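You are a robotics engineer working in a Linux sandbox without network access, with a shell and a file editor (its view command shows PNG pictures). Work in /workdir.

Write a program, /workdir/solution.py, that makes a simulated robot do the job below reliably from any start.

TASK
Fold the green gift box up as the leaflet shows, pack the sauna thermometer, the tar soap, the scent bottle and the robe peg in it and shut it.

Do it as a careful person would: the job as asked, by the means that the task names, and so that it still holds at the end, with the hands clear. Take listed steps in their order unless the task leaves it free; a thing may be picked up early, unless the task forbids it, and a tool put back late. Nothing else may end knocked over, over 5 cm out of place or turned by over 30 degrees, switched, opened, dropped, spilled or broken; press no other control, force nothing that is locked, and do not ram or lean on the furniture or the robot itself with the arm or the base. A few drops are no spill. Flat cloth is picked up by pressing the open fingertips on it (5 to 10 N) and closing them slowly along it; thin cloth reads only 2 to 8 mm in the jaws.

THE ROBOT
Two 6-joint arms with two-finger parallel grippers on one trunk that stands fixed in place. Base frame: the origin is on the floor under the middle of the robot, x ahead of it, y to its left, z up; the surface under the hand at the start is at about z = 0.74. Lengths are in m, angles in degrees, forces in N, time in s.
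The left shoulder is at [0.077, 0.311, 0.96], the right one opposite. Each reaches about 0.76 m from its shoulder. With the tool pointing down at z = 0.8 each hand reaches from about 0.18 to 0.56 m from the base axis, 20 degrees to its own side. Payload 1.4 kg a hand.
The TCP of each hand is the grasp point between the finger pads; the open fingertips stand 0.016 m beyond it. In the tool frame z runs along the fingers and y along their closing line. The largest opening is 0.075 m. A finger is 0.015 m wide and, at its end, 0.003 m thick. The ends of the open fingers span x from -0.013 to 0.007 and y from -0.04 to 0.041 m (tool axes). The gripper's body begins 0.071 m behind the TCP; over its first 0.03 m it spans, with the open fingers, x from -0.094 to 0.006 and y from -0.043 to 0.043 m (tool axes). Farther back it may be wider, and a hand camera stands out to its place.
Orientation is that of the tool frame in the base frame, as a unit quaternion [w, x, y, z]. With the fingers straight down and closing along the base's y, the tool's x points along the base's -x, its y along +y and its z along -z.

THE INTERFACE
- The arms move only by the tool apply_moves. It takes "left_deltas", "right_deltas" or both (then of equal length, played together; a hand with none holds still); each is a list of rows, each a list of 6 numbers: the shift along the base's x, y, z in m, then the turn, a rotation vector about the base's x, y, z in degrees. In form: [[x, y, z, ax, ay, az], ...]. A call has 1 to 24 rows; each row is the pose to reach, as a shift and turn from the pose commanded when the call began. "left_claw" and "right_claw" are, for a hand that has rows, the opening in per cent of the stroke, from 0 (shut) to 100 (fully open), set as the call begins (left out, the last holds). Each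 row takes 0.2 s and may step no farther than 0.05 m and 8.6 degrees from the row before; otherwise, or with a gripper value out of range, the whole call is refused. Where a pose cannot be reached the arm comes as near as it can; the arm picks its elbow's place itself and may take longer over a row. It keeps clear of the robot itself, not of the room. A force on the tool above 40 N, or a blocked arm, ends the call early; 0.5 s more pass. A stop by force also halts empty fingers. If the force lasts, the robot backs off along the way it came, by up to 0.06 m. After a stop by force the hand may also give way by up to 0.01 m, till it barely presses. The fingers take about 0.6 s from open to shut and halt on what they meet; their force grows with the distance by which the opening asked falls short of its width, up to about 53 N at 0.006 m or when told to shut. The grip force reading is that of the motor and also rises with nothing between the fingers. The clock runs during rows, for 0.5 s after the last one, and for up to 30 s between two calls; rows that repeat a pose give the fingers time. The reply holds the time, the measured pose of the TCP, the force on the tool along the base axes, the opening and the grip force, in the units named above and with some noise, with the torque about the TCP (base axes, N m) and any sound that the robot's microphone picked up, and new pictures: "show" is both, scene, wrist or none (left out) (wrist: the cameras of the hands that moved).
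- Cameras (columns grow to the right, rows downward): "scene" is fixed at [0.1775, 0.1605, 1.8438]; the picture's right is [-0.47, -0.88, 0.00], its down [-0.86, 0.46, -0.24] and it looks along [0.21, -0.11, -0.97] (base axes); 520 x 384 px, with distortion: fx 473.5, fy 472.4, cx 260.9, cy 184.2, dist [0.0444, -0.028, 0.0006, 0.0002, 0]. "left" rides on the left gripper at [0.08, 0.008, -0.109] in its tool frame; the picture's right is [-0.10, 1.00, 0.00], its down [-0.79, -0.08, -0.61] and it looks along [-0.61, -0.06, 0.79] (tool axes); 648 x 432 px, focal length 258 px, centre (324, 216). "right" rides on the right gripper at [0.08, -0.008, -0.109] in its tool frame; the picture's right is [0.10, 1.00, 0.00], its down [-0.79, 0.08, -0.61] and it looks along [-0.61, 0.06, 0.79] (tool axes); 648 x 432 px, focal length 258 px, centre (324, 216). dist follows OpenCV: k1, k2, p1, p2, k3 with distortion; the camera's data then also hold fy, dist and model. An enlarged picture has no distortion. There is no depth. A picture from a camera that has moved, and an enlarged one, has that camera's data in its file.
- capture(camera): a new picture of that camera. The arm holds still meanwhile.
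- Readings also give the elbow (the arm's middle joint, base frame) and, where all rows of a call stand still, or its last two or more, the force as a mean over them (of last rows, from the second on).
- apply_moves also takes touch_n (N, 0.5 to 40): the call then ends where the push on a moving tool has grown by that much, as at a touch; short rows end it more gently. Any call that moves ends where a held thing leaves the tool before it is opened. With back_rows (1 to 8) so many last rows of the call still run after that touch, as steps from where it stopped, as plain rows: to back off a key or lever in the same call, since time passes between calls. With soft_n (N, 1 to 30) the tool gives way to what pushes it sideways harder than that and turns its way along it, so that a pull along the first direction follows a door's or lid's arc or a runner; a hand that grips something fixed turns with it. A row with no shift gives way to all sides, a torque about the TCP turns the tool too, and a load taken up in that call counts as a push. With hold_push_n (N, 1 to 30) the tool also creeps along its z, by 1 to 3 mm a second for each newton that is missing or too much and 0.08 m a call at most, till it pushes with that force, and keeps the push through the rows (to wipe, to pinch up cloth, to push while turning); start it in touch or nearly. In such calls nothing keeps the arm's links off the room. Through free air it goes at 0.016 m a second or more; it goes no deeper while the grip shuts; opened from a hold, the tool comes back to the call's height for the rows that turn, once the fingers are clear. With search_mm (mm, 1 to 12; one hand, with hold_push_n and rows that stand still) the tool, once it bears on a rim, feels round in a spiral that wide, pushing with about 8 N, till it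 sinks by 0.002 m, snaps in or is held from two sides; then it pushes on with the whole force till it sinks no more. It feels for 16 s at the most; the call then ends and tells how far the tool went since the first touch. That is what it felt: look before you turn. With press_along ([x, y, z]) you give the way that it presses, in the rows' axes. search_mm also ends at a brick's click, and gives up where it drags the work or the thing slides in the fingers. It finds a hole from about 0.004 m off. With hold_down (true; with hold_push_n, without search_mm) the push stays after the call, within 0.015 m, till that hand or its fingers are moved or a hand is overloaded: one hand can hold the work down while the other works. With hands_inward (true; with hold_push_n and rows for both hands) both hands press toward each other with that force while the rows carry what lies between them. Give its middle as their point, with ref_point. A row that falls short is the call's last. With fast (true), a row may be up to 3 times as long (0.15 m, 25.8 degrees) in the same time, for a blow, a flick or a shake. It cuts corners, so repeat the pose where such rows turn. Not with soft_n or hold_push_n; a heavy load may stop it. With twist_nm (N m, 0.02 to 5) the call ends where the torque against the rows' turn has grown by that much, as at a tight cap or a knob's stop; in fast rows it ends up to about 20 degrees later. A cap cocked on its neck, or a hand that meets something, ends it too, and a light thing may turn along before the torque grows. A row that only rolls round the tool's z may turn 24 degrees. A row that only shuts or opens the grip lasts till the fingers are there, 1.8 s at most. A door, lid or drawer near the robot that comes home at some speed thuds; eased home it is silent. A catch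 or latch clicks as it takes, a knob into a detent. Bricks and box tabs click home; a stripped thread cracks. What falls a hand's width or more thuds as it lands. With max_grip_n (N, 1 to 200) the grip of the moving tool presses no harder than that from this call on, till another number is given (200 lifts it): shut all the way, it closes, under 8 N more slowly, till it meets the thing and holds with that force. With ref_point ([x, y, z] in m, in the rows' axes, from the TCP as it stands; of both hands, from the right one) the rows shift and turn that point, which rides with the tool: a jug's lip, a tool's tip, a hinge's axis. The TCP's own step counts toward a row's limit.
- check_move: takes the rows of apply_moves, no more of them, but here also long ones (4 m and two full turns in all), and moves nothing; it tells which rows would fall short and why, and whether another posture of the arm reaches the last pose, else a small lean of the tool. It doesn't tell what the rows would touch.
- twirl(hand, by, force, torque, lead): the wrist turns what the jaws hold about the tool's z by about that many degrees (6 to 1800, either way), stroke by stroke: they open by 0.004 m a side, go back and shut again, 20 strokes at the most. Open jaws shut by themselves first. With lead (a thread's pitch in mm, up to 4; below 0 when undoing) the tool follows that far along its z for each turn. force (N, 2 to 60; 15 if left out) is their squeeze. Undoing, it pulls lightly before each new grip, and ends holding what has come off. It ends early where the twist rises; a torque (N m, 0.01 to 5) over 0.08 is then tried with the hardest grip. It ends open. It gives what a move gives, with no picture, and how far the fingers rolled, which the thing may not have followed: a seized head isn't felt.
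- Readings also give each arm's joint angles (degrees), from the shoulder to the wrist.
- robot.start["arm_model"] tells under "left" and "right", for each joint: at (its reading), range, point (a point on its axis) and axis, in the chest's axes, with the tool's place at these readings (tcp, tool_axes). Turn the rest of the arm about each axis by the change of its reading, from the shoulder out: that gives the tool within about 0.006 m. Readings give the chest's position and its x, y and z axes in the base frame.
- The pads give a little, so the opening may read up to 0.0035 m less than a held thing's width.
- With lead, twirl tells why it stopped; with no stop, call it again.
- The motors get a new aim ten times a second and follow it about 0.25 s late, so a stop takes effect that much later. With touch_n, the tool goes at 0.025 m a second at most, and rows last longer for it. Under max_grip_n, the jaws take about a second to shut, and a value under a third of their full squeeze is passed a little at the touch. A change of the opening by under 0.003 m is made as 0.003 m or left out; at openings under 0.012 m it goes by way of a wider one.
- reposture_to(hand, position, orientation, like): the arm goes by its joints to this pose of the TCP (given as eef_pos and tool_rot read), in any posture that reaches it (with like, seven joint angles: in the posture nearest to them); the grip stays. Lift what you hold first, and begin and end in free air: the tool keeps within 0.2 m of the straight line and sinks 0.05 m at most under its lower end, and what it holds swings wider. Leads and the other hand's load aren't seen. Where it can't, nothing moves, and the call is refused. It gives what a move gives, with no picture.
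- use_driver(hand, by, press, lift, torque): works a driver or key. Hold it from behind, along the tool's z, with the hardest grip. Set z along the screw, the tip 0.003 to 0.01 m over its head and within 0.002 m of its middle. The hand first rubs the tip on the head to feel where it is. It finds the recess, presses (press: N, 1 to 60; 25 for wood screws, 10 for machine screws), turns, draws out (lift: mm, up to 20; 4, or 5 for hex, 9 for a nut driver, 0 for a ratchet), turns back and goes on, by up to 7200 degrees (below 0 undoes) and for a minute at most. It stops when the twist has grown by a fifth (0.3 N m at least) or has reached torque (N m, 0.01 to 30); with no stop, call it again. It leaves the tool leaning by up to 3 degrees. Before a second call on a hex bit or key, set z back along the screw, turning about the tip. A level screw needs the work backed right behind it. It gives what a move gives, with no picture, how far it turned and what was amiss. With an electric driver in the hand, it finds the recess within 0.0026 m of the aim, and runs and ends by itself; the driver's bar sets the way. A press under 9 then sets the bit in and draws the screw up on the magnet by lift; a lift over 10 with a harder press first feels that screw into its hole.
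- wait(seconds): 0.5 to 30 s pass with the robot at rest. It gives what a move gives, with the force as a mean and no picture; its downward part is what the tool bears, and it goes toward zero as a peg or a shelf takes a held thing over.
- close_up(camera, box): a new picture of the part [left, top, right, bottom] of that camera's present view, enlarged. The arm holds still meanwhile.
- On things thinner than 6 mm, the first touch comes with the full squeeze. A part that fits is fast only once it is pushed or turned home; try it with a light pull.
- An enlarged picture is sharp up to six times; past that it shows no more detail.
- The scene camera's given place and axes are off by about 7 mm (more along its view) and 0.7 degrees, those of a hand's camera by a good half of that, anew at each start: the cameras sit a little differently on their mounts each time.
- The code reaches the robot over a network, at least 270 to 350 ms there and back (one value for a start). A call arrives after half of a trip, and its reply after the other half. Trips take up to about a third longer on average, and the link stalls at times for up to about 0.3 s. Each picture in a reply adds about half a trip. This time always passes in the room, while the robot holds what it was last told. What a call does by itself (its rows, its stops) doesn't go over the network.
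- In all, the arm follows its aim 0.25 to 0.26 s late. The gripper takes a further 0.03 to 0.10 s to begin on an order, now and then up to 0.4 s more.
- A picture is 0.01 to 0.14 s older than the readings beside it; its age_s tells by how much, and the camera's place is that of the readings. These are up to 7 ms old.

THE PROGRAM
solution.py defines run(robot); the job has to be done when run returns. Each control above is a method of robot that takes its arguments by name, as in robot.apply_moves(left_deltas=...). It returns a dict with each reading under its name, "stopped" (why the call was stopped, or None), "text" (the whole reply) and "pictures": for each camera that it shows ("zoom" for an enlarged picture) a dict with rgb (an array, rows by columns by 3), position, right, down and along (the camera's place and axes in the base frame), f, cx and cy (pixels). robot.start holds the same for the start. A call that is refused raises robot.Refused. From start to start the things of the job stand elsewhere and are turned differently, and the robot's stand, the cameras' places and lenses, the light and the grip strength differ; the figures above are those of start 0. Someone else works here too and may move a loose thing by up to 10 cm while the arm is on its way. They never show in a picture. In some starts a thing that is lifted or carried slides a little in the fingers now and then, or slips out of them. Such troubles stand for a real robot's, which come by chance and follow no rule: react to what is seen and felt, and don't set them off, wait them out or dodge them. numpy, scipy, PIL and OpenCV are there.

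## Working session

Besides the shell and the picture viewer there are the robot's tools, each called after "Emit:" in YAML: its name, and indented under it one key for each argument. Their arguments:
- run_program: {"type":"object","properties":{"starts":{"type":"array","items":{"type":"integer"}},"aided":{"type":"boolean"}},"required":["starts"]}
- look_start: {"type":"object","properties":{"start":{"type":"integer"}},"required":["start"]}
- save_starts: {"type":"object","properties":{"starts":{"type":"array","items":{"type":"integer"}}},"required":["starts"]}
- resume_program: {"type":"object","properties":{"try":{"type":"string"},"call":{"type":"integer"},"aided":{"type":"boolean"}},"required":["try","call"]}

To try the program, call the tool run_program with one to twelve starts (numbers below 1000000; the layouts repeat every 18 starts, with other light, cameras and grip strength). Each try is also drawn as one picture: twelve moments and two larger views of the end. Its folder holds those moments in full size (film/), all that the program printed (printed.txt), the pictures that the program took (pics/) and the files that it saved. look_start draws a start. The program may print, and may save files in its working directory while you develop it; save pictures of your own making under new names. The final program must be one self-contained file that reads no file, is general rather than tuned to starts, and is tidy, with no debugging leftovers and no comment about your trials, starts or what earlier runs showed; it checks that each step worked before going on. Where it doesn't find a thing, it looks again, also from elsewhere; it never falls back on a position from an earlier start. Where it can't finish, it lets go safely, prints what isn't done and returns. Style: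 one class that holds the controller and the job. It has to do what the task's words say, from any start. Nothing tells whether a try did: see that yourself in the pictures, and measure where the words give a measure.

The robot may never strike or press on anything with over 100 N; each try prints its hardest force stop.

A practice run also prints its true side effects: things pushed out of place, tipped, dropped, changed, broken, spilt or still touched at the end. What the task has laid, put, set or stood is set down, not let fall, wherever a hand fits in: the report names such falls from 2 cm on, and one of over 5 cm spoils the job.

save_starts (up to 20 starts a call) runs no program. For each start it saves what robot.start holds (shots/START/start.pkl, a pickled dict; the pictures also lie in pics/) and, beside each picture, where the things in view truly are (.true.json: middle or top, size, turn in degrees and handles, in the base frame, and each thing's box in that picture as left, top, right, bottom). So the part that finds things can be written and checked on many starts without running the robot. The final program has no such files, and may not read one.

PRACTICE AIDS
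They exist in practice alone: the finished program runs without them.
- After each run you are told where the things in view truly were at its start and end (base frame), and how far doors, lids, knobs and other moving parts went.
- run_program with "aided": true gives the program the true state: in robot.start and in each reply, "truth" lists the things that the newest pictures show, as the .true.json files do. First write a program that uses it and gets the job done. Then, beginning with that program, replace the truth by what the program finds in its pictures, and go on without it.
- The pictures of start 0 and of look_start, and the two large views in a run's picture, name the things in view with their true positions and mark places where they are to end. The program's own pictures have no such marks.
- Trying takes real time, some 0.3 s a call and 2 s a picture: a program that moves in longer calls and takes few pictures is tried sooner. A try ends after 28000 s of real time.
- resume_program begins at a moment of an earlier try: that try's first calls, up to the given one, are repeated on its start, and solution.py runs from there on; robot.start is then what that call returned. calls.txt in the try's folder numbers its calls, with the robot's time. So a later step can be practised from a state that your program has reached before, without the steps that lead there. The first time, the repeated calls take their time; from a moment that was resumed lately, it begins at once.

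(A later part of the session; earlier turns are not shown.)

```bash
cd /workdir && cat src/50_fold.py src/60_lid.py; cat dev/har.py
```

```text
    # ------------------------------------------------------------------ folding the outer panels

    def crease(self, name, along=0, finger=1, lean=0):
        """A crease on the table as a hand works at it: x points out over the flat panel and z up.

        finger is 1 if the finger on the tool's +y is the outer one; lean is about the closing line.
        """
        panel = PANELS[name]
        out = np.cross(Z, panel.axis)
        frame = pose(np.stack([out, np.cross(Z, out), Z], 1), panel.pivot * [1, 1, 0] + np.abs(panel.axis) * along)
        rim = PANELS['inner wall' if name == 'wall top' else name].outline
        return SimpleNamespace(frame=self.box @ frame, finger=finger, lean=lean,
                               length=(rim @ out[:2]).max() - panel.pivot @ out)

    @staticmethod
    def pad(crease, side, out, up, width, roll, force=(0, 0), torque=0):
        """An aim that puts the outer (side 1) or inner (side -1) fingertip at a spot by a crease."""
        turn = rotation(Y * roll) @ rotation(X * crease.lean) @ np.stack([Y * crease.finger, X * crease.finger, -Z], 1)
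        spot = [out, 0, up + .007 * abs(sincos(crease.lean)[0])]
        frame = crease.frame @ pose(turn, spot) @ shift(0, -side * crease.finger * width / 2, 0)
        return pushing(frame, crease.frame[:3, ::2] @ force, apply(crease.frame, spot), -crease.frame[:3, 1] * torque)

    def nip(self, name, hand, *where, inset=.018, press=22, roll=-26):
        """Lifts a flat panel's edge: one finger presses inside the crease and the hand rolls over it."""
        crease = self.crease(name, *where)
        span = inset + crease.length
        opening = min(STROKE, span + .008)

        def aim(width, roll, force=0, torque=0, up=CARD):
            return self.pad(crease, -1, -inset, up, width, roll, (-2 * (torque > 0), -force), torque)

        self.approach({hand: aim(opening, -5)[0]}, {hand: opening})
        self.go(hand, aim(opening, 2.5, up=.008), aim(opening, 2.5), aim(opening, 2.5, press))
        self.go(hand, aim(span + .001, 3, press), jaw=span - .016, grip=7, hold=1)
        self.go(hand, aim(span, 3, press), grip=10.5)
        width = self.arms[hand].width
        self.go(hand, aim(width, 3, press), aim(width, -2, press, .2), aim(width - .001, roll / 2, press - 1, .3),
                aim(width - .003, roll, press - 5, .3), grip=16, step=.03, turn=7, ramp=9)
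        self.go(hand, aim(STROKE, -8, 8), aim(STROKE, -5, up=.008), aim(STROKE, -5, up=.07),
                jaw=STROKE, grip=200, step=.02, turn=8)
        self.angles[name] = 12

    def holding(self, recipe):
        return tool(apply(self.box, [*recipe.spot, CARD]), *recipe.hold)

    def hold_down(self, hand, spot, force):
        self.go(hand, lifted(spot, .005), spot, pushing(spot, -Z * force), step=.02)

    def lift_off(self, hand):
        spot = self.goal(hand)
        self.go(hand, spot, lifted(spot, .08), step=.025, ramp=8)

    def sweep(self, name, end):
        """Sweeps a raised panel over to an angle with the outer finger, while the other hand holds the box."""
        recipe, start = EDGES[name], max(10, self.angles[name])
        hand, crease = recipe.sweep[0], self.crease(name, *recipe.sweep[1:])
        spot, depth = self.holding(recipe), min(.012, crease.length * sincos(start)[0])

        def step(aims, jaw=None, force=recipe.force, **options):
            holds = [pushing(spot, -Z * force - .4 * wrench[:3] * [1, 1, 0]) for _, wrench in aims]
            self.move({hand: aims, OTHER[hand]: holds}, jaw and {hand: jaw}, **{'step': .01, 'ramp': 3, **options})

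        def edge(angle, force, gap=0, below=depth):
            sin, cos = sincos(angle)
            return self.pad(crease, 1, crease.length * cos + gap, crease.length * sin - below, STROKE, recipe.rolls[0], force)

        def arc(angle, push, below):
            sin, cos = sincos(angle)
            return edge(angle, (-push * cos - 4 * sin, 4 * cos - push * sin), 0, max(depth, below))

        def face(angle, force):
            sin, cos = sincos(angle)
            radius = crease.length - .01
            return self.pad(crease, 1, radius * cos + CARD / 2 * sin, radius * sin + CARD / 2 * (1 - cos), .03,
                            np.interp(angle, (90, 150), (0, recipe.rolls[1])), (-force * sin, force * cos))

        self.approach({hand: edge(start, (0, 0), .008)[0], OTHER[hand]: spot}, {hand: STROKE, OTHER[hand]: 0})
        self.hold_down(OTHER[hand], spot, recipe.force)
        step([edge(start, (0, 0), .008, depth - .002), edge(start, (0, -1), .007), edge(start, (-3, -1))]
             + ([edge(start, (-6.5, -1))] if start < 45 else []), step=.015)
        rise = [arc(*stop) for stop in ((15, 8, 0), (25, 6.5, 0), (35, 4, .004), (50, 2.5, .008), (65, 1, .01), (80, 0, .01))
                if stop[0] > start + 3]
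        for aims, ramp in ((rise[:2], 1.5), (rise[2:], 3)):
            if aims:
                step(aims, ramp=ramp)
        angle, force = max(80, start), min(5, recipe.push)
        for _ in range(7):
            ahead = min(end, angle + 38)
            step([face((angle + ahead) / 2, force), face(ahead, force if ahead < end else max(force, recipe.push))], .03,
                 recipe.force * (.75 if ahead < 125 else .5))
            out, _, up = apply(inverse(crease.frame) @ self.tip(hand), Y * crease.finger * self.arms[hand].width / 2)
            angle = heading([out, up - .007 * abs(sincos(crease.lean)[0])]) % 360
            if ahead == end and angle > end - 12:
                break
            force = np.clip(force + (ahead - angle) * .09, 3, 12)
        self.wait(3)
        self.angles[name] = np.interp(end, *SPRING_BACK)
        self.angles.update({ear: -40 for ear in EARS if PANELS[ear].parent == name})
        back = [face(angle, 0) for angle in np.linspace(end - 15, self.angles[name] - 20, 4)]
        step(back + [pushing(self.raised(hand, shift(*crease.frame[:3, 0] * .006) @ back[-1][0], .08), np.zeros(3))],
             force=.4 * recipe.force, step=.015, ramp=6)
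        self.lift_off(OTHER[hand])

    def fold_edge(self, name):
        """Folds an outer panel so far over that it springs back to where it should rest."""
        recipe = EDGES[name]
        low, wish = recipe.rest
        end = np.interp(wish, *SPRING_BACK[::-1])
        self.loose = [name] + [other for other, panel in PANELS.items() if panel.parent == name]

        def fold():
            nonlocal end
            self.place_box(recipe.station)
            if self.angles[name] < 20:
                self.nip(name, *recipe.nip)
                self.observe()
            elif self.angles[name] > wish - 30:
                end = min(172, end + (wish - self.angles[name]) / .65)
            if self.angles[name] > 4:
                self.sweep(name, end)

        self.achieve(f'the {name} is not folded up', fold, lambda: self.angles[name] >= low, tries=8)

    # ------------------------------------------------------------------ the ears and the front wall

    def steadying(self, hand):
        """Where a hand holds the blank down while the other works at the far end of the floor."""
        return self.over_box([0, .185, CARD]) if hand == R else self.over_box([0, -.16, CARD], -90, 20, -90)

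    def at_ear(self, name, angle, force=0, gap=.006):
        """An aim for the shut fingertips on the outer face of an ear that is folded by an angle."""
        panel, postures = PANELS[name], np.transpose(EARS[name][1])
        frame = panel_frames({panel.parent: 90, name: angle})[name]
        spot = np.copysign([.1015 + np.interp(angle, (0, 70), (.012, .03)),
                            abs(panel.pivot[1]) + np.interp(angle, (10, 70), (.05, .038))], panel.outline[0])
        turns = (np.interp(angle, postures[0], values) for values in postures[1:])
        return pushing(self.over_box(apply(frame, [*spot, -gap]), *turns), (self.box @ frame)[:3, 2] * force)

    def fold_ear(self, name):
        hand, aim = EARS[name][0], partial(self.at_ear, name)
        start, spot = min(self.angles[name] - 3, -45) if self.angles[name] < 40 else 0, self.steadying(OTHER[hand])
        self.approach({hand: aim(start, 0, .022)[0], OTHER[hand]: spot}, {hand: 0, OTHER[hand]: STROKE})
        self.hold_down(OTHER[hand], spot, 15)
        self.go(hand, aim(start, 0, .022), *map(aim, np.linspace(start, 0, 4)))
        self.go(hand, *(aim(angle, .7) for angle in (*range(15, 166, 15), 170)), step=.012)
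        self.wait(2)
        self.go(hand, aim(140), lifted(aim(130)[0], .04))
        self.lift_off(OTHER[hand])
        self.angles[name] = 92

    def nudge(self, name):
        """Pushes a side upright, where the friction in its crease holds it."""
        sign, inward = np.sign(PANELS[name].pivot[0]), 1 if self.angles[name] < 90 else -1

        def aim(gap, force=0):
            out = .048 * sincos(90 + 3 * inward)[1] + (.006 + gap) * inward
            return pushing(self.over_box([sign * (.1015 + out), .05 if inward > 0 else .02, .038], 70, 10 - 10 * sign, 70),
                           self.box[:3, 0] * -sign * inward * force)

        self.approach({R: aim(.025)[0], L: self.steadying(L)}, {R: 0, L: STROKE})
        self.hold_down(L, self.steadying(L), 15)
        self.go(R, aim(.025), aim(.012), aim(0, 1.5), step=.01, hold=1)
        self.go(R, aim(.02), lifted(aim(.02)[0], .04))
        self.lift_off(L)
        self.angles[name] = 90

    def fold_ears(self, end):
        """Folds in the two ears of the far or the near side, and sets that side upright."""
        def fold(name):
            self.place_box(end + ' ears')
            self.fold_ear(name)

        self.loose = [*SIDES_UP, *EARS]
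        for name in (end + ' front ear', end + ' back ear'):
            self.achieve(f'the {name} is not folded in', partial(fold, name), lambda: self.angles[name] > 78)
        self.achieve(None, partial(self.nudge, end + ' side'), lambda: 86 < self.angles[end + ' side'] < 92.6, tries=3)

    def at_front(self, side, out, up, width, roll, force=(0, 0)):
        """An aim for the left hand's outer or inner fingertip by the front crease; lengths are in mm."""
        return self.pad(self.crease('front wall'), side, out / 1000, up / 1000, width / 1000, roll, force)

    def go_front(self, *aims, jaw=None, **options):
        """Moves the left hand at the front wall, where it does no harm if the card slips in the fingers."""
        step, hold = partial(self.go, L, *aims, jaw=jaw and jaw / 1000), (self.goal(R), self.arms[R].wrench)
        options = {'step': .012, 'ramp': 3, **options}
        try:
            step(**options)
        except RuntimeError as trouble:
            if 'left the tool' not in str(trouble):
                raise
            self.anchor(L)
            self.anchor(R)
            self.go(R, hold)
            step(**options)

    def front_spot(self, name, y):
        """How far a spot on the front panels is from the front crease, in mm, and its angle from the table."""
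        _, y, z = apply(panel_frames(self.angles)[name], [0, y, 0]) - PANELS['front wall'].pivot * [1, 1, 0]
        return 1000 * np.hypot(y, z), heading([-y, z])

    def hook_front(self, radius, start, end):
        """Gets the outer finger under a spot of the front panels and lifts it round the front crease."""
        def aim(angle, push, lift, gap=0):
            sin, cos = sincos(angle)
            below = np.clip(radius * sin - 2.5, 0, 10)
            roll = np.interp(angle, (20, 90), (36, 28))
            return self.at_front(1, radius * cos - below * .65 * cos + 2 * sin + gap, radius * sin - below, 75, roll,
                                 (-push * cos - lift * sin, lift * cos - push * sin))

        lift, low = 230 / radius, -1 if start < 10 else 0
        self.approach({L: aim(start, 0, 0, 16)[0], R: self.floor_hold()}, {L: STROKE, R: 0})
        self.hold_down(R, self.floor_hold(), 20)
        self.go_front(aim(start, 0, 0, 16), aim(start, 0, low, 12), aim(start, 3, low), aim(start, 4, 1))
        self.go_front(*(aim(angle, np.interp(angle, (10, 50), (3.5, 0)), lift) for angle in np.linspace(start, end, 8)[1:]))
        return aim

    def floor_hold(self):
        return self.over_box([0, .045, CARD], 0, 28, 90)

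    def over_front(self, angle, width, roll=0, force=6, radius=33):
        """An aim for the inner fingertip on the inner wall, when that is rolled over by an angle."""
        (sin, cos), (top_sin, top_cos) = sincos(angle), sincos(min(90, .72 * angle))
        return self.at_front(-1, 1.5 * cos - 6.7 * top_sin - radius * sin, 49.6 + 6.7 * top_cos + radius * cos + 1.5 * sin,
                             width, roll, (-force * cos, -force * sin))

    def lift_front(self):
        """Gives the flat front wall its first fold."""
        self.nip('wall top', L, .022, inset=.016, press=24, roll=-30)
        self.observe()
        radius, start = self.front_spot('inner wall', -.183)
        aim = self.hook_front(radius, max(3.5, start), 70)
        self.go_front(aim(55, 0, 1), aim(40, 0, 0), aim(25, 0, 0, 12), lifted(aim(25, 0, 0, 18)[0], .07), step=.02)
        self.lift_off(R)
        self.angles.update(zip(FRONT, (27, 10, 2)))

    def raise_front(self):
        """Raises the front wall by the inner wall's end and gets the fingers either side of its top."""
        def arc(angle, push, gap=0):
            sin, cos = sincos(angle)
            return self.at_front(-1, radius * cos + 3.5 + gap, radius * sin - min(17, angle / 3), 0, 20,
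                                 (-push, push * cos / 3))

        radius, start = self.front_spot('inner wall', -.183)
        self.approach({L: arc(start, 0, 15)[0], R: self.floor_hold()}, {L: 0, R: 0})
        self.hold_down(R, self.floor_hold(), 20)
        self.go_front(arc(start, 0, 15), arc(start, 1),
                      *(arc(angle, 3) for angle in np.linspace(start, 80 + start - self.angles['front wall'], 7)[1:]))
        self.go_front(self.over_front(max(25, self.curl() + 10), 0, 15, 4, 28))
        self.go_front(self.over_front(60, 46, 15, 5, 30), jaw=46, step=.02)
        for angle, roll in ((75, 22), (90, 16)):
            self.go_front(self.over_front(angle, 46, roll), jaw=46, grip=20)

    def raise_curled_front(self):
        """Raises a front wall whose top is already curled, and reaches over the inner wall's end."""
        self.hook_front(*self.front_spot('wall top', -.131), 90)
        steep = np.interp(self.curl(), (30, 90), (74, 32))
        for up, width, roll in ((41, 75, steep), (41, 64, steep), (41, 54, steep), (41, 44, steep), (36, 44, 24)):
            self.go_front(self.at_front(1, 2, up, width, roll, (-3, 0)), jaw=width, grip=20)

    def curl(self):
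        return self.angles['wall top'] + self.angles['inner wall']

    def astride(self, roll, press=0, up=22):
        return self.at_front(0, -3.5, up, 0, roll, (0, -press))

    def roll_front(self):
        """Rolls the inner wall down over the ears and draws it down till its tabs click into their slots."""
        step, astride, clicks, curl = self.go_front, self.astride, self.clicks, self.curl()
< truncated lines 270-314 >
...urled_front)()
                self.roll_front()

        self.loose = FRONT
        self.achieve('the front wall is not locked', act, lambda: stands() and self.loose != FRONT, tries=12)

    # ------------------------------------------------------------------ the lid

    @staticmethod
    def on_lid(back, lid, along, gap):
        """A spot off the lid's outer face with the back wall and the lid at these angles, and the way in."""
        frame = panel_frames({'back wall': back, 'lid': lid})['lid']
        return apply(frame, [0, PANELS['lid'].pivot[1] + along, -gap]), frame[:3, 2]

    def at_lid(self, place, tilt, force):
        return pushing(self.over_box(place, 0, tilt, 90), self.box[:3, :3] @ force)

    def behind_lid(self, back, lid, force=2, gap=0):
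        """An aim that pushes on the lid's outer face near its end; the lower the lid, the flatter the hand."""
        tilt = np.clip(113 - back - lid, 20, 62)
        place, inward = self.on_lid(back, lid, .132, gap + .002 + .00045 * max(0, 108 - tilt - back - lid))
        return self.at_lid(place, tilt, inward * force - Z * .7 * (back > 80))

    def raise_lid(self):
        """Gives the back wall its first fold: the right hand lifts the flap while the left holds the front wall."""
        def swing(back, force=0, flap=None):
            flap = flap or np.interp(back, (0, 55), (80, 48))
            frame = panel_frames({'back wall': back, 'flap': flap})['flap']
            return self.at_lid(apply(frame, [0, PANELS['flap'].pivot[1] + .013, CARD / 2]), 90 - back - flap,
                               rotation(X * back) @ [0, force, force])

        self.place_box('lid')
        wall = self.wall_grip('front wall')
        self.approach({L: wall, R: swing(0)[0]}, {L: .028, R: .05})
        self.move({L: [wall], R: [shift(*self.box[:3, 1] * .005) @ swing(0)[0]]}, step=.02)
        self.go(L, wall, jaw=0, grip=200, hold=2)
        self.go(R, swing(0), jaw=0, hold=4)
        self.go(R, swing(3, 1.5), *(swing(back, 2) for back in (10, 20, 35, 45, 55)), step=.025, hold=3)
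        rest = swing(17, 0, 57)[0]
        self.go(R, swing(45, 1), swing(30, 0, 55), rest, step=.025)
        self.go(R, rest, jaw=.04, grip=200, hold=3)
        self.go(R, rest @ shift(0, 0, -.04), shift(*self.box[:3, :3] @ [0, .06, .06]) @ rest)
        self.go(L, wall, wall, wall, lifted(wall, .06), jaw=.0225, step=.02)
        self.angles['back wall'] = 15

    def shut_lid(self):
        """Lowers the lid with the right hand and tucks its flap behind the front wall with the left."""
        def span(lid, force=3.5, brace=0, along=.0635, tilt=None):
            place, inward = self.on_lid(90, lid, along, .001)
            tilt = tilt or np.degrees(np.arccos((.0835 - place[1]) / STROKE))
            return pushing(self.over_box(place, 0, tilt, 90) @ shift(0, -STROKE / 2, 0),
                           self.box[:3, :3] @ (inward * force - Y * brace), apply(self.box, place))

        def before(y, z):
            return self.over_box([0, y, z], 0, 50, -90)

        def tuck(lid, flap, force=0, along=.031, gap=0):
            frame = panel_frames({'back wall': 90, 'lid': lid, 'flap': flap})['flap']
            return pushing(before(*apply(frame, [0, PANELS['flap'].pivot[1] + along, -CARD / 2 - gap])[1:]),
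                           self.box[:3, :3] @ [0, force, -.2 * force])

        behind, back, lid = self.behind_lid, self.angles['back wall'], self.angles['lid']
        start = [shift(*self.box[:3, 1] * out) @ behind(back, lid, gap=.005)[0] for out in (.08, .05, 0)]
        brace = self.over_box([0, -.083, .045], 0, 40, -90) @ shift(0, -.006, 0)
        self.approach({L: brace @ shift(0, 0, -.025), R: start[0]}, {L: .012, R: 0})
        self.move({L: [brace @ shift(0, 0, -.025), brace], R: start[1:2]})
        self.go(L, pushing(brace, [0, -3, -10]), ramp=5)
        stops = ((25, 5, 1), (40, 10, 1), (55, 15, 1.5), (70, 20, 1.5), (85, 25), (90, 34), (90, 45), (90, 56))
        self.go(R, start[2], *(behind(*stop) for stop in stops if sum(stop[:2]) > min(back + lid, 130)))
        self.go(R, span(50, 2, along=.11, tilt=30), jaw=STROKE, step=.03)
        self.go(R, span(50, along=.05, tilt=30), span(52, along=.05, tilt=40), span(54), step=.01)
        self.go(L, brace, brace @ shift(0, 0, -.03), jaw=.018, ramp=5)
        self.go(L, before(-.125, .095), jaw=0)
        self.go(R, span(60), span(68), hold=1)
        _, y, z = apply(inverse(self.box) @ self.tip(R), Y * STROKE / 2) - self.on_lid(90, 68, 0, .001)[0]
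        lid = min(heading([z, -y]), 74)
        self.angles.update({'back wall': 90, 'lid': lid})
        if lid < 61:
            raise RuntimeError('the lid has not come down')
        self.loose = ['back wall', 'lid', 'flap']
        self.go(L, tuck(lid, 35, gap=.008), tuck(lid, 50, 1), step=.008)
        for stops in (((65, 3), (80, 5)), ((95, 6.5), (112, 7.5))):
            self.move({L: [tuck(lid, *stop) for stop in stops], R: [span(68, brace=force) for _, force in stops]},
                      step=.005, hold=2)
        self.move({L: [tuck(75, 110, 7.5, .027), tuck(81, 105, 7, .018)], R: [span(76, 5, 7), span(83, 6, 6)]},
                  step=.004, hold=1)
        self.move({L: [tuck(81, 100, 0, .018), before(-.1, .07), before(-.14, .1)], R: [span(84, 6)]}, ramp=4)
        self.go(R, span(88, 8), span(90, 12), hold=2, ramp=3)
        self.go(R, span(90, 0), span(80, 0), shift(*self.box[:3, :3] @ [0, .14, .1]) @ span(80, 0)[0])
        self.angles.update({'back wall': 90, 'lid': 92, 'flap': 88})

    def close_lid(self):
        def act():
            if self.angles['back wall'] + self.angles['lid'] < 12:
                return self.raise_lid()
            return self.shut_lid()

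        self.loose = ['back wall', 'lid']
        self.achieve('the lid is not shut', act, lambda: self.angles['back wall'] + self.angles['lid'] > 175, tries=6)
"""development harness: logging, truth, checkpoints"""
import sys, pickle, time, os, traceback
sys.path.insert(0,'/workdir/dev')
from sol import *
np.set_printoptions(precision=4,suppress=True,linewidth=200,formatter={'int':str})
TN={'front wall':'front wall','wall top':'wall top','inner wall':'inner wall','back wall':'back wall','lid':'lid','lid flap':'flap'}
for a,b in (('right','near'),('left','far')):
    for k in ('side','front ear','back ear'): TN[f'{a} {k}']=f'{b} {k}'
    TN[f'{a} lid wing']=f'{b} wing'
def short(k): return 'front' if k=='front wall' else ''.join(w[0] for w in k.split()) if ' ' in k else k
class Wrap:
    def __init__(s,robot): s._r=robot; s.n=0; s.start=robot.start; s.Refused=robot.Refused; s.truth={}; s.fresh=set(); s.f=open('log.txt','w'); s.t=robot.start.get('t',0); s.note(robot.start)
    def note(s,r):
        T=r.get('truth') or []
        if T: s.fresh=set()
        for t in T: k=t['name'].replace('green gift box ',''); s.truth[k]=t; s.fresh.add(k)
        s.t=r.get('t',s.t)
    def log(s,*a): print(f'[{s.n} {s.t:.0f}s]',*a,file=s.f,flush=True)
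    def __getattr__(s,k):
        f=getattr(s._r,k)
        def g(**a):
            s.n+=1; r=f(**a); s.note(r)
            if k in('apply_moves','wait','reposture_to'):
                ex=[l for l in r['text'].split('\n') if not l.startswith(('t:','left_','right_','chest','left joints','right joints','stops so far'))]
                if ex: s.log('TEXT',ex,'rows',len(a.get('left_deltas',a.get('right_deltas',[]))),where())
            return r
        return g
def where(): return '>'.join(f'{f.name}:{f.lineno}' for f in traceback.extract_stack() if f.filename.endswith('sol.py') and f.name not in('send','move','go','run','attempt','insist'))
class Dev(BoxPacker):
    def __init__(s,robot,src=None):
        w=Wrap(robot); s.shots=[]; s.W=np.eye(4)
        if src:
            d=pickle.load(open(f'/workdir/runs/{src}.pkl','rb')); w.n=d.pop('_n'); t=d.pop('_truth'); t.update(w.truth); w.truth=t
            s.__dict__.update(d); s.robot=w; fix(s)
        else: super().__init__(w)
    def log(s,*a): s.robot.log(*a)
    def mark(s,tag):
        d={k:v for k,v in s.__dict__.items() if k not in('robot','shots')}; d['_n']=s.robot.n; d['_truth']=s.robot.truth
        d['reply']={k:v for k,v in s.reply.items() if k!='pictures'}
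        pickle.dump(d,open(tag+'.pkl','wb')); s.log('MARK',tag)
    def tangles(s):
        o={}
        for k,v in TN.items():
            if s.mirrored: v=v.replace('near','@').replace('far','near').replace('@','far')
            if k in s.robot.truth: o[v]=s.robot.truth[k]['now']
        return o
    def tbox(s,raw=False):
        T=s.robot.truth; b=T['green gift box']; ang={v:T[k]['now'] for k,v in TN.items() if k in T}; F=panel_frames(ang)
        P=[[0,0]];Q=[b['centre'][:2]]; B=on_table(*b['centre'][:2],b['yaw'])
        for k,v in TN.items():
            if k in s.robot.fresh and 'ear' not in k and 'wing' not in k:
                P.append(apply(F[v],PANELS[v].pivot)[:2]); Q.append(T[k]['pivot'][:2])
        if len(P)>2:
            P=np.array(P);Q=np.array(Q); p=P-P.mean(0);q=Q-Q.mean(0); a=heading([(p*q).sum(),(p[:,0]*q[:,1]-p[:,1]*q[:,0]).sum()])
            B=on_table(*(Q.mean(0)-rotation(Z*a)[:2,:2]@P.mean(0)),a)
        if s.mirrored: B=MIRROR@B@np.diag([-1.,1,1,1])
        return B if raw else s.W@B
    def tthing(s,k):
        t=s.robot.truth[k]; T=pose(rotation(Z*t['yaw']),t['centre'])
        return s.W@s.flip@T@s.flip
    def align(s): s.W=s.box@inverse(s.tbox(True)); s.log('align',s.W[:2,3]*1000,round(heading(s.W[:,0]),2))
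    def photo(s,hand,level=0):
        p=super().photo(hand,level); aided=bool(s.robot.truth)
        s.shots.append(dict(level=level,hand=hand,rgb=cv2.imencode('.jpg',np.clip(p.rgb+.5,0,255).astype(np.uint8),[cv2.IMWRITE_JPEG_QUALITY,97,cv2.IMWRITE_JPEG_SAMPLING_FACTOR,cv2.IMWRITE_JPEG_SAMPLING_FACTOR_444])[1],posture=p.posture,where=where(),n=s.robot.n,cam=s.camera(p),box=s.box,angles=dict(s.angles),loose=list(s.loose),
            goal=s.goal(hand),tip=s.tip(hand),dq=p.posture[0]+s.arms[hand].offset-s.arms[hand].joints,lean=s.arms[hand].lean,width=s.arms[hand].width,
            **(dict(tbox=s.tbox(True),tangles=s.tangles(),truth=dict(s.robot.truth),fresh=set(s.robot.fresh)) if aided else {})))
        return p
    USE_TRUTH=False
    def state(s,a=None):
        a=a or s.tangles(); B=s.tbox()
        return f"box {B[0,3]:.3f},{B[1,3]:.3f},{heading(B[:,0])%360:.0f} "+' '.join(f'{short(k)}={v:.0f}' for k,v in a.items() if abs(v)>.5)
    def trace(s,tag):
        if s.robot.truth: s.log(tag,s.state(),'e',*[((s.tip(h)-s.goal(h))[:3,3]@s.box[:3,:3]*1000).round().astype(int) for h in (L,R)])
    watch=None
    def send(s,paths,options):
        try: super().send(paths,options)
        finally:
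            if 'travel' not in where():
                w=where().split('>'); w=(['dev:0']+[x for x in w if x and not x.startswith(('go_front','step','<lambda','achieve','hold_down','lift_off'))])[-1]; extra=''
                if s.robot.truth and s.box is not None:
                    a=s.tangles(); old=getattr(s,'was',{}); s.was=a
                    extra=' '.join(f'{short(k)}={v:.0f}' for k,v in a.items() if abs(v-old.get(k,0))>1.5 or k in (s.watch or ()))+' b'+str((inverse(s.box)@s.tbox())[:2,3].__mul__(1000).round().astype(int))
                s.log('~',w[:4]+w.split(':')[1][-2:],extra,*[f"{h[0]}{((s.tip(h)-s.goal(h))[:3,3]@s.box[:3,:3]*1000).round().astype(int)}w{s.arms[h].width*1000:.0f}F{np.linalg.norm(s.reply[s.arms[h].name+'_contact_force']):.0f}" for h in paths if s.box is not None])
    def note(s,t): s.log('TROUBLE',t,'|','>'.join(f'{f.name}:{f.lineno}' for f in traceback.extract_tb(t.__traceback__)))
    def calibrate(s,photos,most):
        r=super().calibrate(photos,most); e=np.sort(s.last_errors); s.log('cal',len(e),r,e[[len(e)//2,-2,-1]].round(1))
        if s.robot.truth: s.align()
        return r
    clicks=0; loose=[]
    def measure(s,photos,names):
        before=s.box; super().measure(photos,names); aided=bool(s.robot.truth)
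        if not aided:
            if names!=(): s.log('seen',f"{s.box[0,3]:.3f},{s.box[1,3]:.3f},{heading(s.box[:,0])%360:.0f}",' '.join(f'{short(k)}={v:.0f}' for k,v in s.angles.items() if k in names))
            return
        d=inverse(s.tbox())@s.box; a=s.tangles(); e=f'{d[0,3]*1000:.0f},{d[1,3]*1000:.0f},{heading(d[:,0]):.1f}'
        if names==():
            if np.linalg.norm(d[:2,3])>.004: s.log('check err',e)
            if s.USE_TRUTH: s.box=s.tbox()
            return
        last=getattr(s,'shown',{}); s.shown=a; B=s.tbox()
        s.log(f'seen {B[0,3]:.3f},{B[1,3]:.3f},{heading(B[:,0])%360:.0f} e{e}',' '.join(f'{short(k)}={v:.0f}'+(f'({s.angles[k]-v:+.0f})' if abs(s.angles[k]-v)>2.5 else '') for k,v in a.items() if k in names and (abs(v-last.get(k,0))>2 or abs(s.angles[k]-v)>3.5)))
        if s.USE_TRUTH: s.box=s.tbox(); s.angles.update(a)
    def find_thing(s,name,photos,*around):
        F=super().find_thing(name,photos,*around); e=''
        if F is not None and name in s.robot.truth: d=inverse(s.tthing(name))@F; e=f"err {d[0,3]*1000:.0f},{d[1,3]*1000:.0f},{heading(d[:,0]):.0f} at {F[0,3]:.2f},{F[1,3]:.2f} tilt {s.robot.truth[name]['tilt']}"
        s.log('thing',name[-6:],len(photos),f'{s.last_score:.2f}',e); return F
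    def slip(s,name,hand,grip):
        v=super().slip(name,hand,grip); s.log('slip',round(s.last_score,2),(v@s.box[:3,:3]*1000).round(1)); return v
    def play(s,last=99,first=None):
        first=getattr(s,'step',0) if first is None else first
        for i,step in enumerate(s.steps()):
            if first<=i<=last: s.step=i; s.insist(step); s.step=i+1; s.mark(f's{i}')
    def save(s):
        s.mark('end')
        pickle.dump(s.shots,open('shots.pkl','wb'))
def fix(b):
    for p in getattr(b,'overview',[]): p.__dict__.setdefault('level',0)
    for a in b.arms.values(): a.limits[2,0]=LEAST_ELBOW
def load(run,tag='end'):
    d=pickle.load(open(f'/workdir/runs/{run}/{tag}.pkl','rb')); b=Dev.__new__(Dev); b.__dict__.update(d); fix(b)
    S=pickle.load(open(f'/workdir/runs/{run}/shots.pkl','rb'))
    for x in S: x['rgb']=cv2.imdecode(x['rgb'],1).astype(np.float32)
    return b,[SimpleNamespace(**{'level':0,**x}) for x in S]
def source(robot):
    import glob,re
    t=robot.start['t']
    if t<1: return None
    for f in sorted(glob.glob('/workdir/runs/*/log.txt'))[::-1]:
        for m in list(re.finditer(r'^\[\d+ (\d+)s\] MARK (\w+)',open(f).read(),re.M))[::-1]:
            if abs(int(m[1])-t)<3:
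                p=f[14:-7]+m[2]; r=pickle.load(open(f'/workdir/runs/{p}.pkl','rb'))['reply']
                if all(np.abs(np.subtract(r[k],robot.start[k])).max()<.002 for k in('left_eef_pos','right_eef_pos')): return p
    raise Exception('no checkpoint')
def guarded(robot,job,src=None,cls=Dev):
    src=src or source(robot)
    b=cls(robot,src)
    try: job(b)
    except Exception: b.log(traceback.format_exc()); print(traceback.format_exc().split('\n')[-2])
    finally: b.save()
```

```bash
cd /workdir && sed -n 262,320p src/50_fold.py; awk 'length>120{print FILENAME":"FNR": "length}' src/*.py; cat dev/ed.py; cat tools/sm; cat tools/lg; cat tools/wl
```

```text
        return self.angles['wall top'] + self.angles['inner wall']

    def astride(self, roll, press=0, up=22):
        return self.at_front(0, -3.5, up, 0, roll, (0, -press))

    def roll_front(self):
        """Rolls the inner wall down over the ears and draws it down till its tabs click into their slots."""
        step, astride, clicks, curl = self.go_front, self.astride, self.clicks, self.curl()
        self.angles.update(zip(FRONT, (50, 45, 30)))
        for angle, width, roll in ((105, 43, 10), (120, 41, 4), (135, 35, 0), (150, 27, 0)):
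            step(self.over_front(angle, width, roll, np.clip((angle - curl) / 13, 0, 6)), jaw=width)
            if self.tip(L)[2, 3] > self.goal(L)[2, 3] + .014:
                raise RuntimeError('the inner wall is caught')
        step(self.over_front(165, 18, 0, 4), jaw=18, hold=1)
        step(self.at_front(-1, -16, 17, 18, 0), jaw=0, grip=200, hold=8)
        if self.arms[L].width < .007:
            raise RuntimeError('the rolled wall is not in the fingers')
        for _ in range(5):
            locked = self.clicks > clicks + 1
            step(astride(12), jaw=0, hold=2)
            step(astride(0, 6), hold=1)
            step(astride(-12, 12), hold=2)
            step(astride(-8, 4), astride(0), astride(6), jaw=16, hold=1)
            if locked:
                break
        step(astride(0), jaw=24, hold=1)
        step(astride(0, 0, 65))
        self.lift_off(R)
        if self.clicks > clicks:
            self.angles.update(dict.fromkeys(FRONT, 90))

    def press_front(self):
        """Presses the rolled wall home and its top level, with the fingertips across it."""
        top = self.over_box([0, -.078, .051], -90)
        self.approach({L: top}, {L: 0})
        self.go(L, lifted(top, .005), pushing(top, -5 * Z), pushing(top, -21 * Z), ramp=3, hold=3)
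        self.go(L, top, lifted(top, .03))

    def fold_front(self):
        def stands():
            return self.angles['front wall'] > 72

        def act():
            self.loose = FRONT
            self.place_box('near ears')
            if stands():
                self.press_front()
                self.loose = ['front wall']
                self.angles.update(dict.fromkeys(FRONT, 90))
            elif self.front_spot('inner wall', -.183)[1] < 20:
                self.lift_front()
            else:
                (self.raise_front if self.curl() < 28 else self.raise_curled_front)()
                self.roll_front()

        self.loose = FRONT
        self.achieve('the front wall is not locked', act, lambda: stands() and self.loose != FRONT, tries=12)
src/20_arms.py:130: 122
src/20_arms.py:281: 121
src/30_see.py:171: 121
src/30_see.py:279: 128
src/30_see.py:281: 132
src/40_handle.py:18: 128
src/40_handle.py:84: 125
src/40_handle.py:97: 123
src/40_handle.py:98: 129
src/40_handle.py:115: 122
src/40_handle.py:175: 121
src/40_handle.py:224: 121
src/40_handle.py:230: 121
src/40_handle.py:242: 131
src/50_fold.py:66: 126
src/50_fold.py:82: 125
src/50_fold.py:90: 121
src/50_fold.py:158: 123
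src/50_fold.py:215: 124
src/50_fold.py:224: 123
src/70_job.py:67: 123
import re
def sub(f,a,b,n=1):
    s=open('/workdir/src/'+f).read(); assert s.count(a)>=1,(f,a[:60]); open('/workdir/src/'+f,'w').write(s.replace(a,b) if n==0 else s.replace(a,b,n))
def method(f,name,new):
    s=open('/workdir/src/'+f).read()
    m=re.search(r'^(    @\w+\n)?    def '+name+r'\(.*?(?=^\n    (@|def |# ---)|\Z)',s,re.S|re.M); assert m,name
    new=new.strip('\n')+'\n' if new.strip() else ''
    rest=s[m.end():]
    if not new and rest.startswith('\n'): rest=rest[1:]
    open('/workdir/src/'+f,'w').write(s[:m.start()]+new+rest)
#!/bin/bash
# sm [run prefix] : one-glance summary
r=${1:-$(ls /workdir/runs | tail -1 | cut -c1-3)}
for d in /workdir/runs/${r}*; do echo "== $(basename $d) $(grep MARK $d/log.txt | sed 's/\[\([0-9]*\) .*MARK \(.*\)/\2@\1/' | tr '\n' ' ')"; grep "TROUBLE\|Unfinished\|Error\|thud\|crack" $d/log.txt | grep -v "^  " | sed 's/achieve:[0-9]*>//g; s/attempt:[0-9]*>//g; s/<lambda>:[0-9]*>//g; s/>go:[0-9]*//; s/>move:[0-9]*>send:[0-9]*//; s/; the commanded pose is now the measured one//' | cut -c1-${W:-170} | head -${N:-8}; done
#!/bin/bash
# lg [run prefix] : compact logs of the last run
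r=${1:-$(ls /workdir/runs | tail -1 | cut -c1-3)}
for d in /workdir/runs/${r}*; do echo "== $(basename $d)"; grep -v "^  \|Traceback\|^$\| align \|MARK\|${T:-\] ~ }" $d/log.txt | sed 's/array//g; s/achieve:[0-9]*>//g; s/<lambda>:[0-9]*>//g; s/>go:[0-9]*//; s/>move:[0-9]*>send:[0-9]*//; s/out of reach, approached as far as the arm can: //' | grep -v "${V:-ZZZZ}" | cut -c1-${W:-200} | tail -${N:-70}; grep MARK $d/log.txt | sed 's/\[\([0-9]*\) .*MARK \(.*\)/\2@\1/' | tr '\n' ' '; echo; done
#!/bin/bash
# wl run from to : watch lines between two call numbers
awk -v a=$2 -v b=$3 '{n=substr($1,2)+0} n>=a && n<=b' /workdir/runs/$1/log.txt | sed 's/ [0-9]*s\] ~//; s/^\[//; s/achieve:[0-9]*>//g; s/  */ /g' | cut -c1-${W:-170}
```

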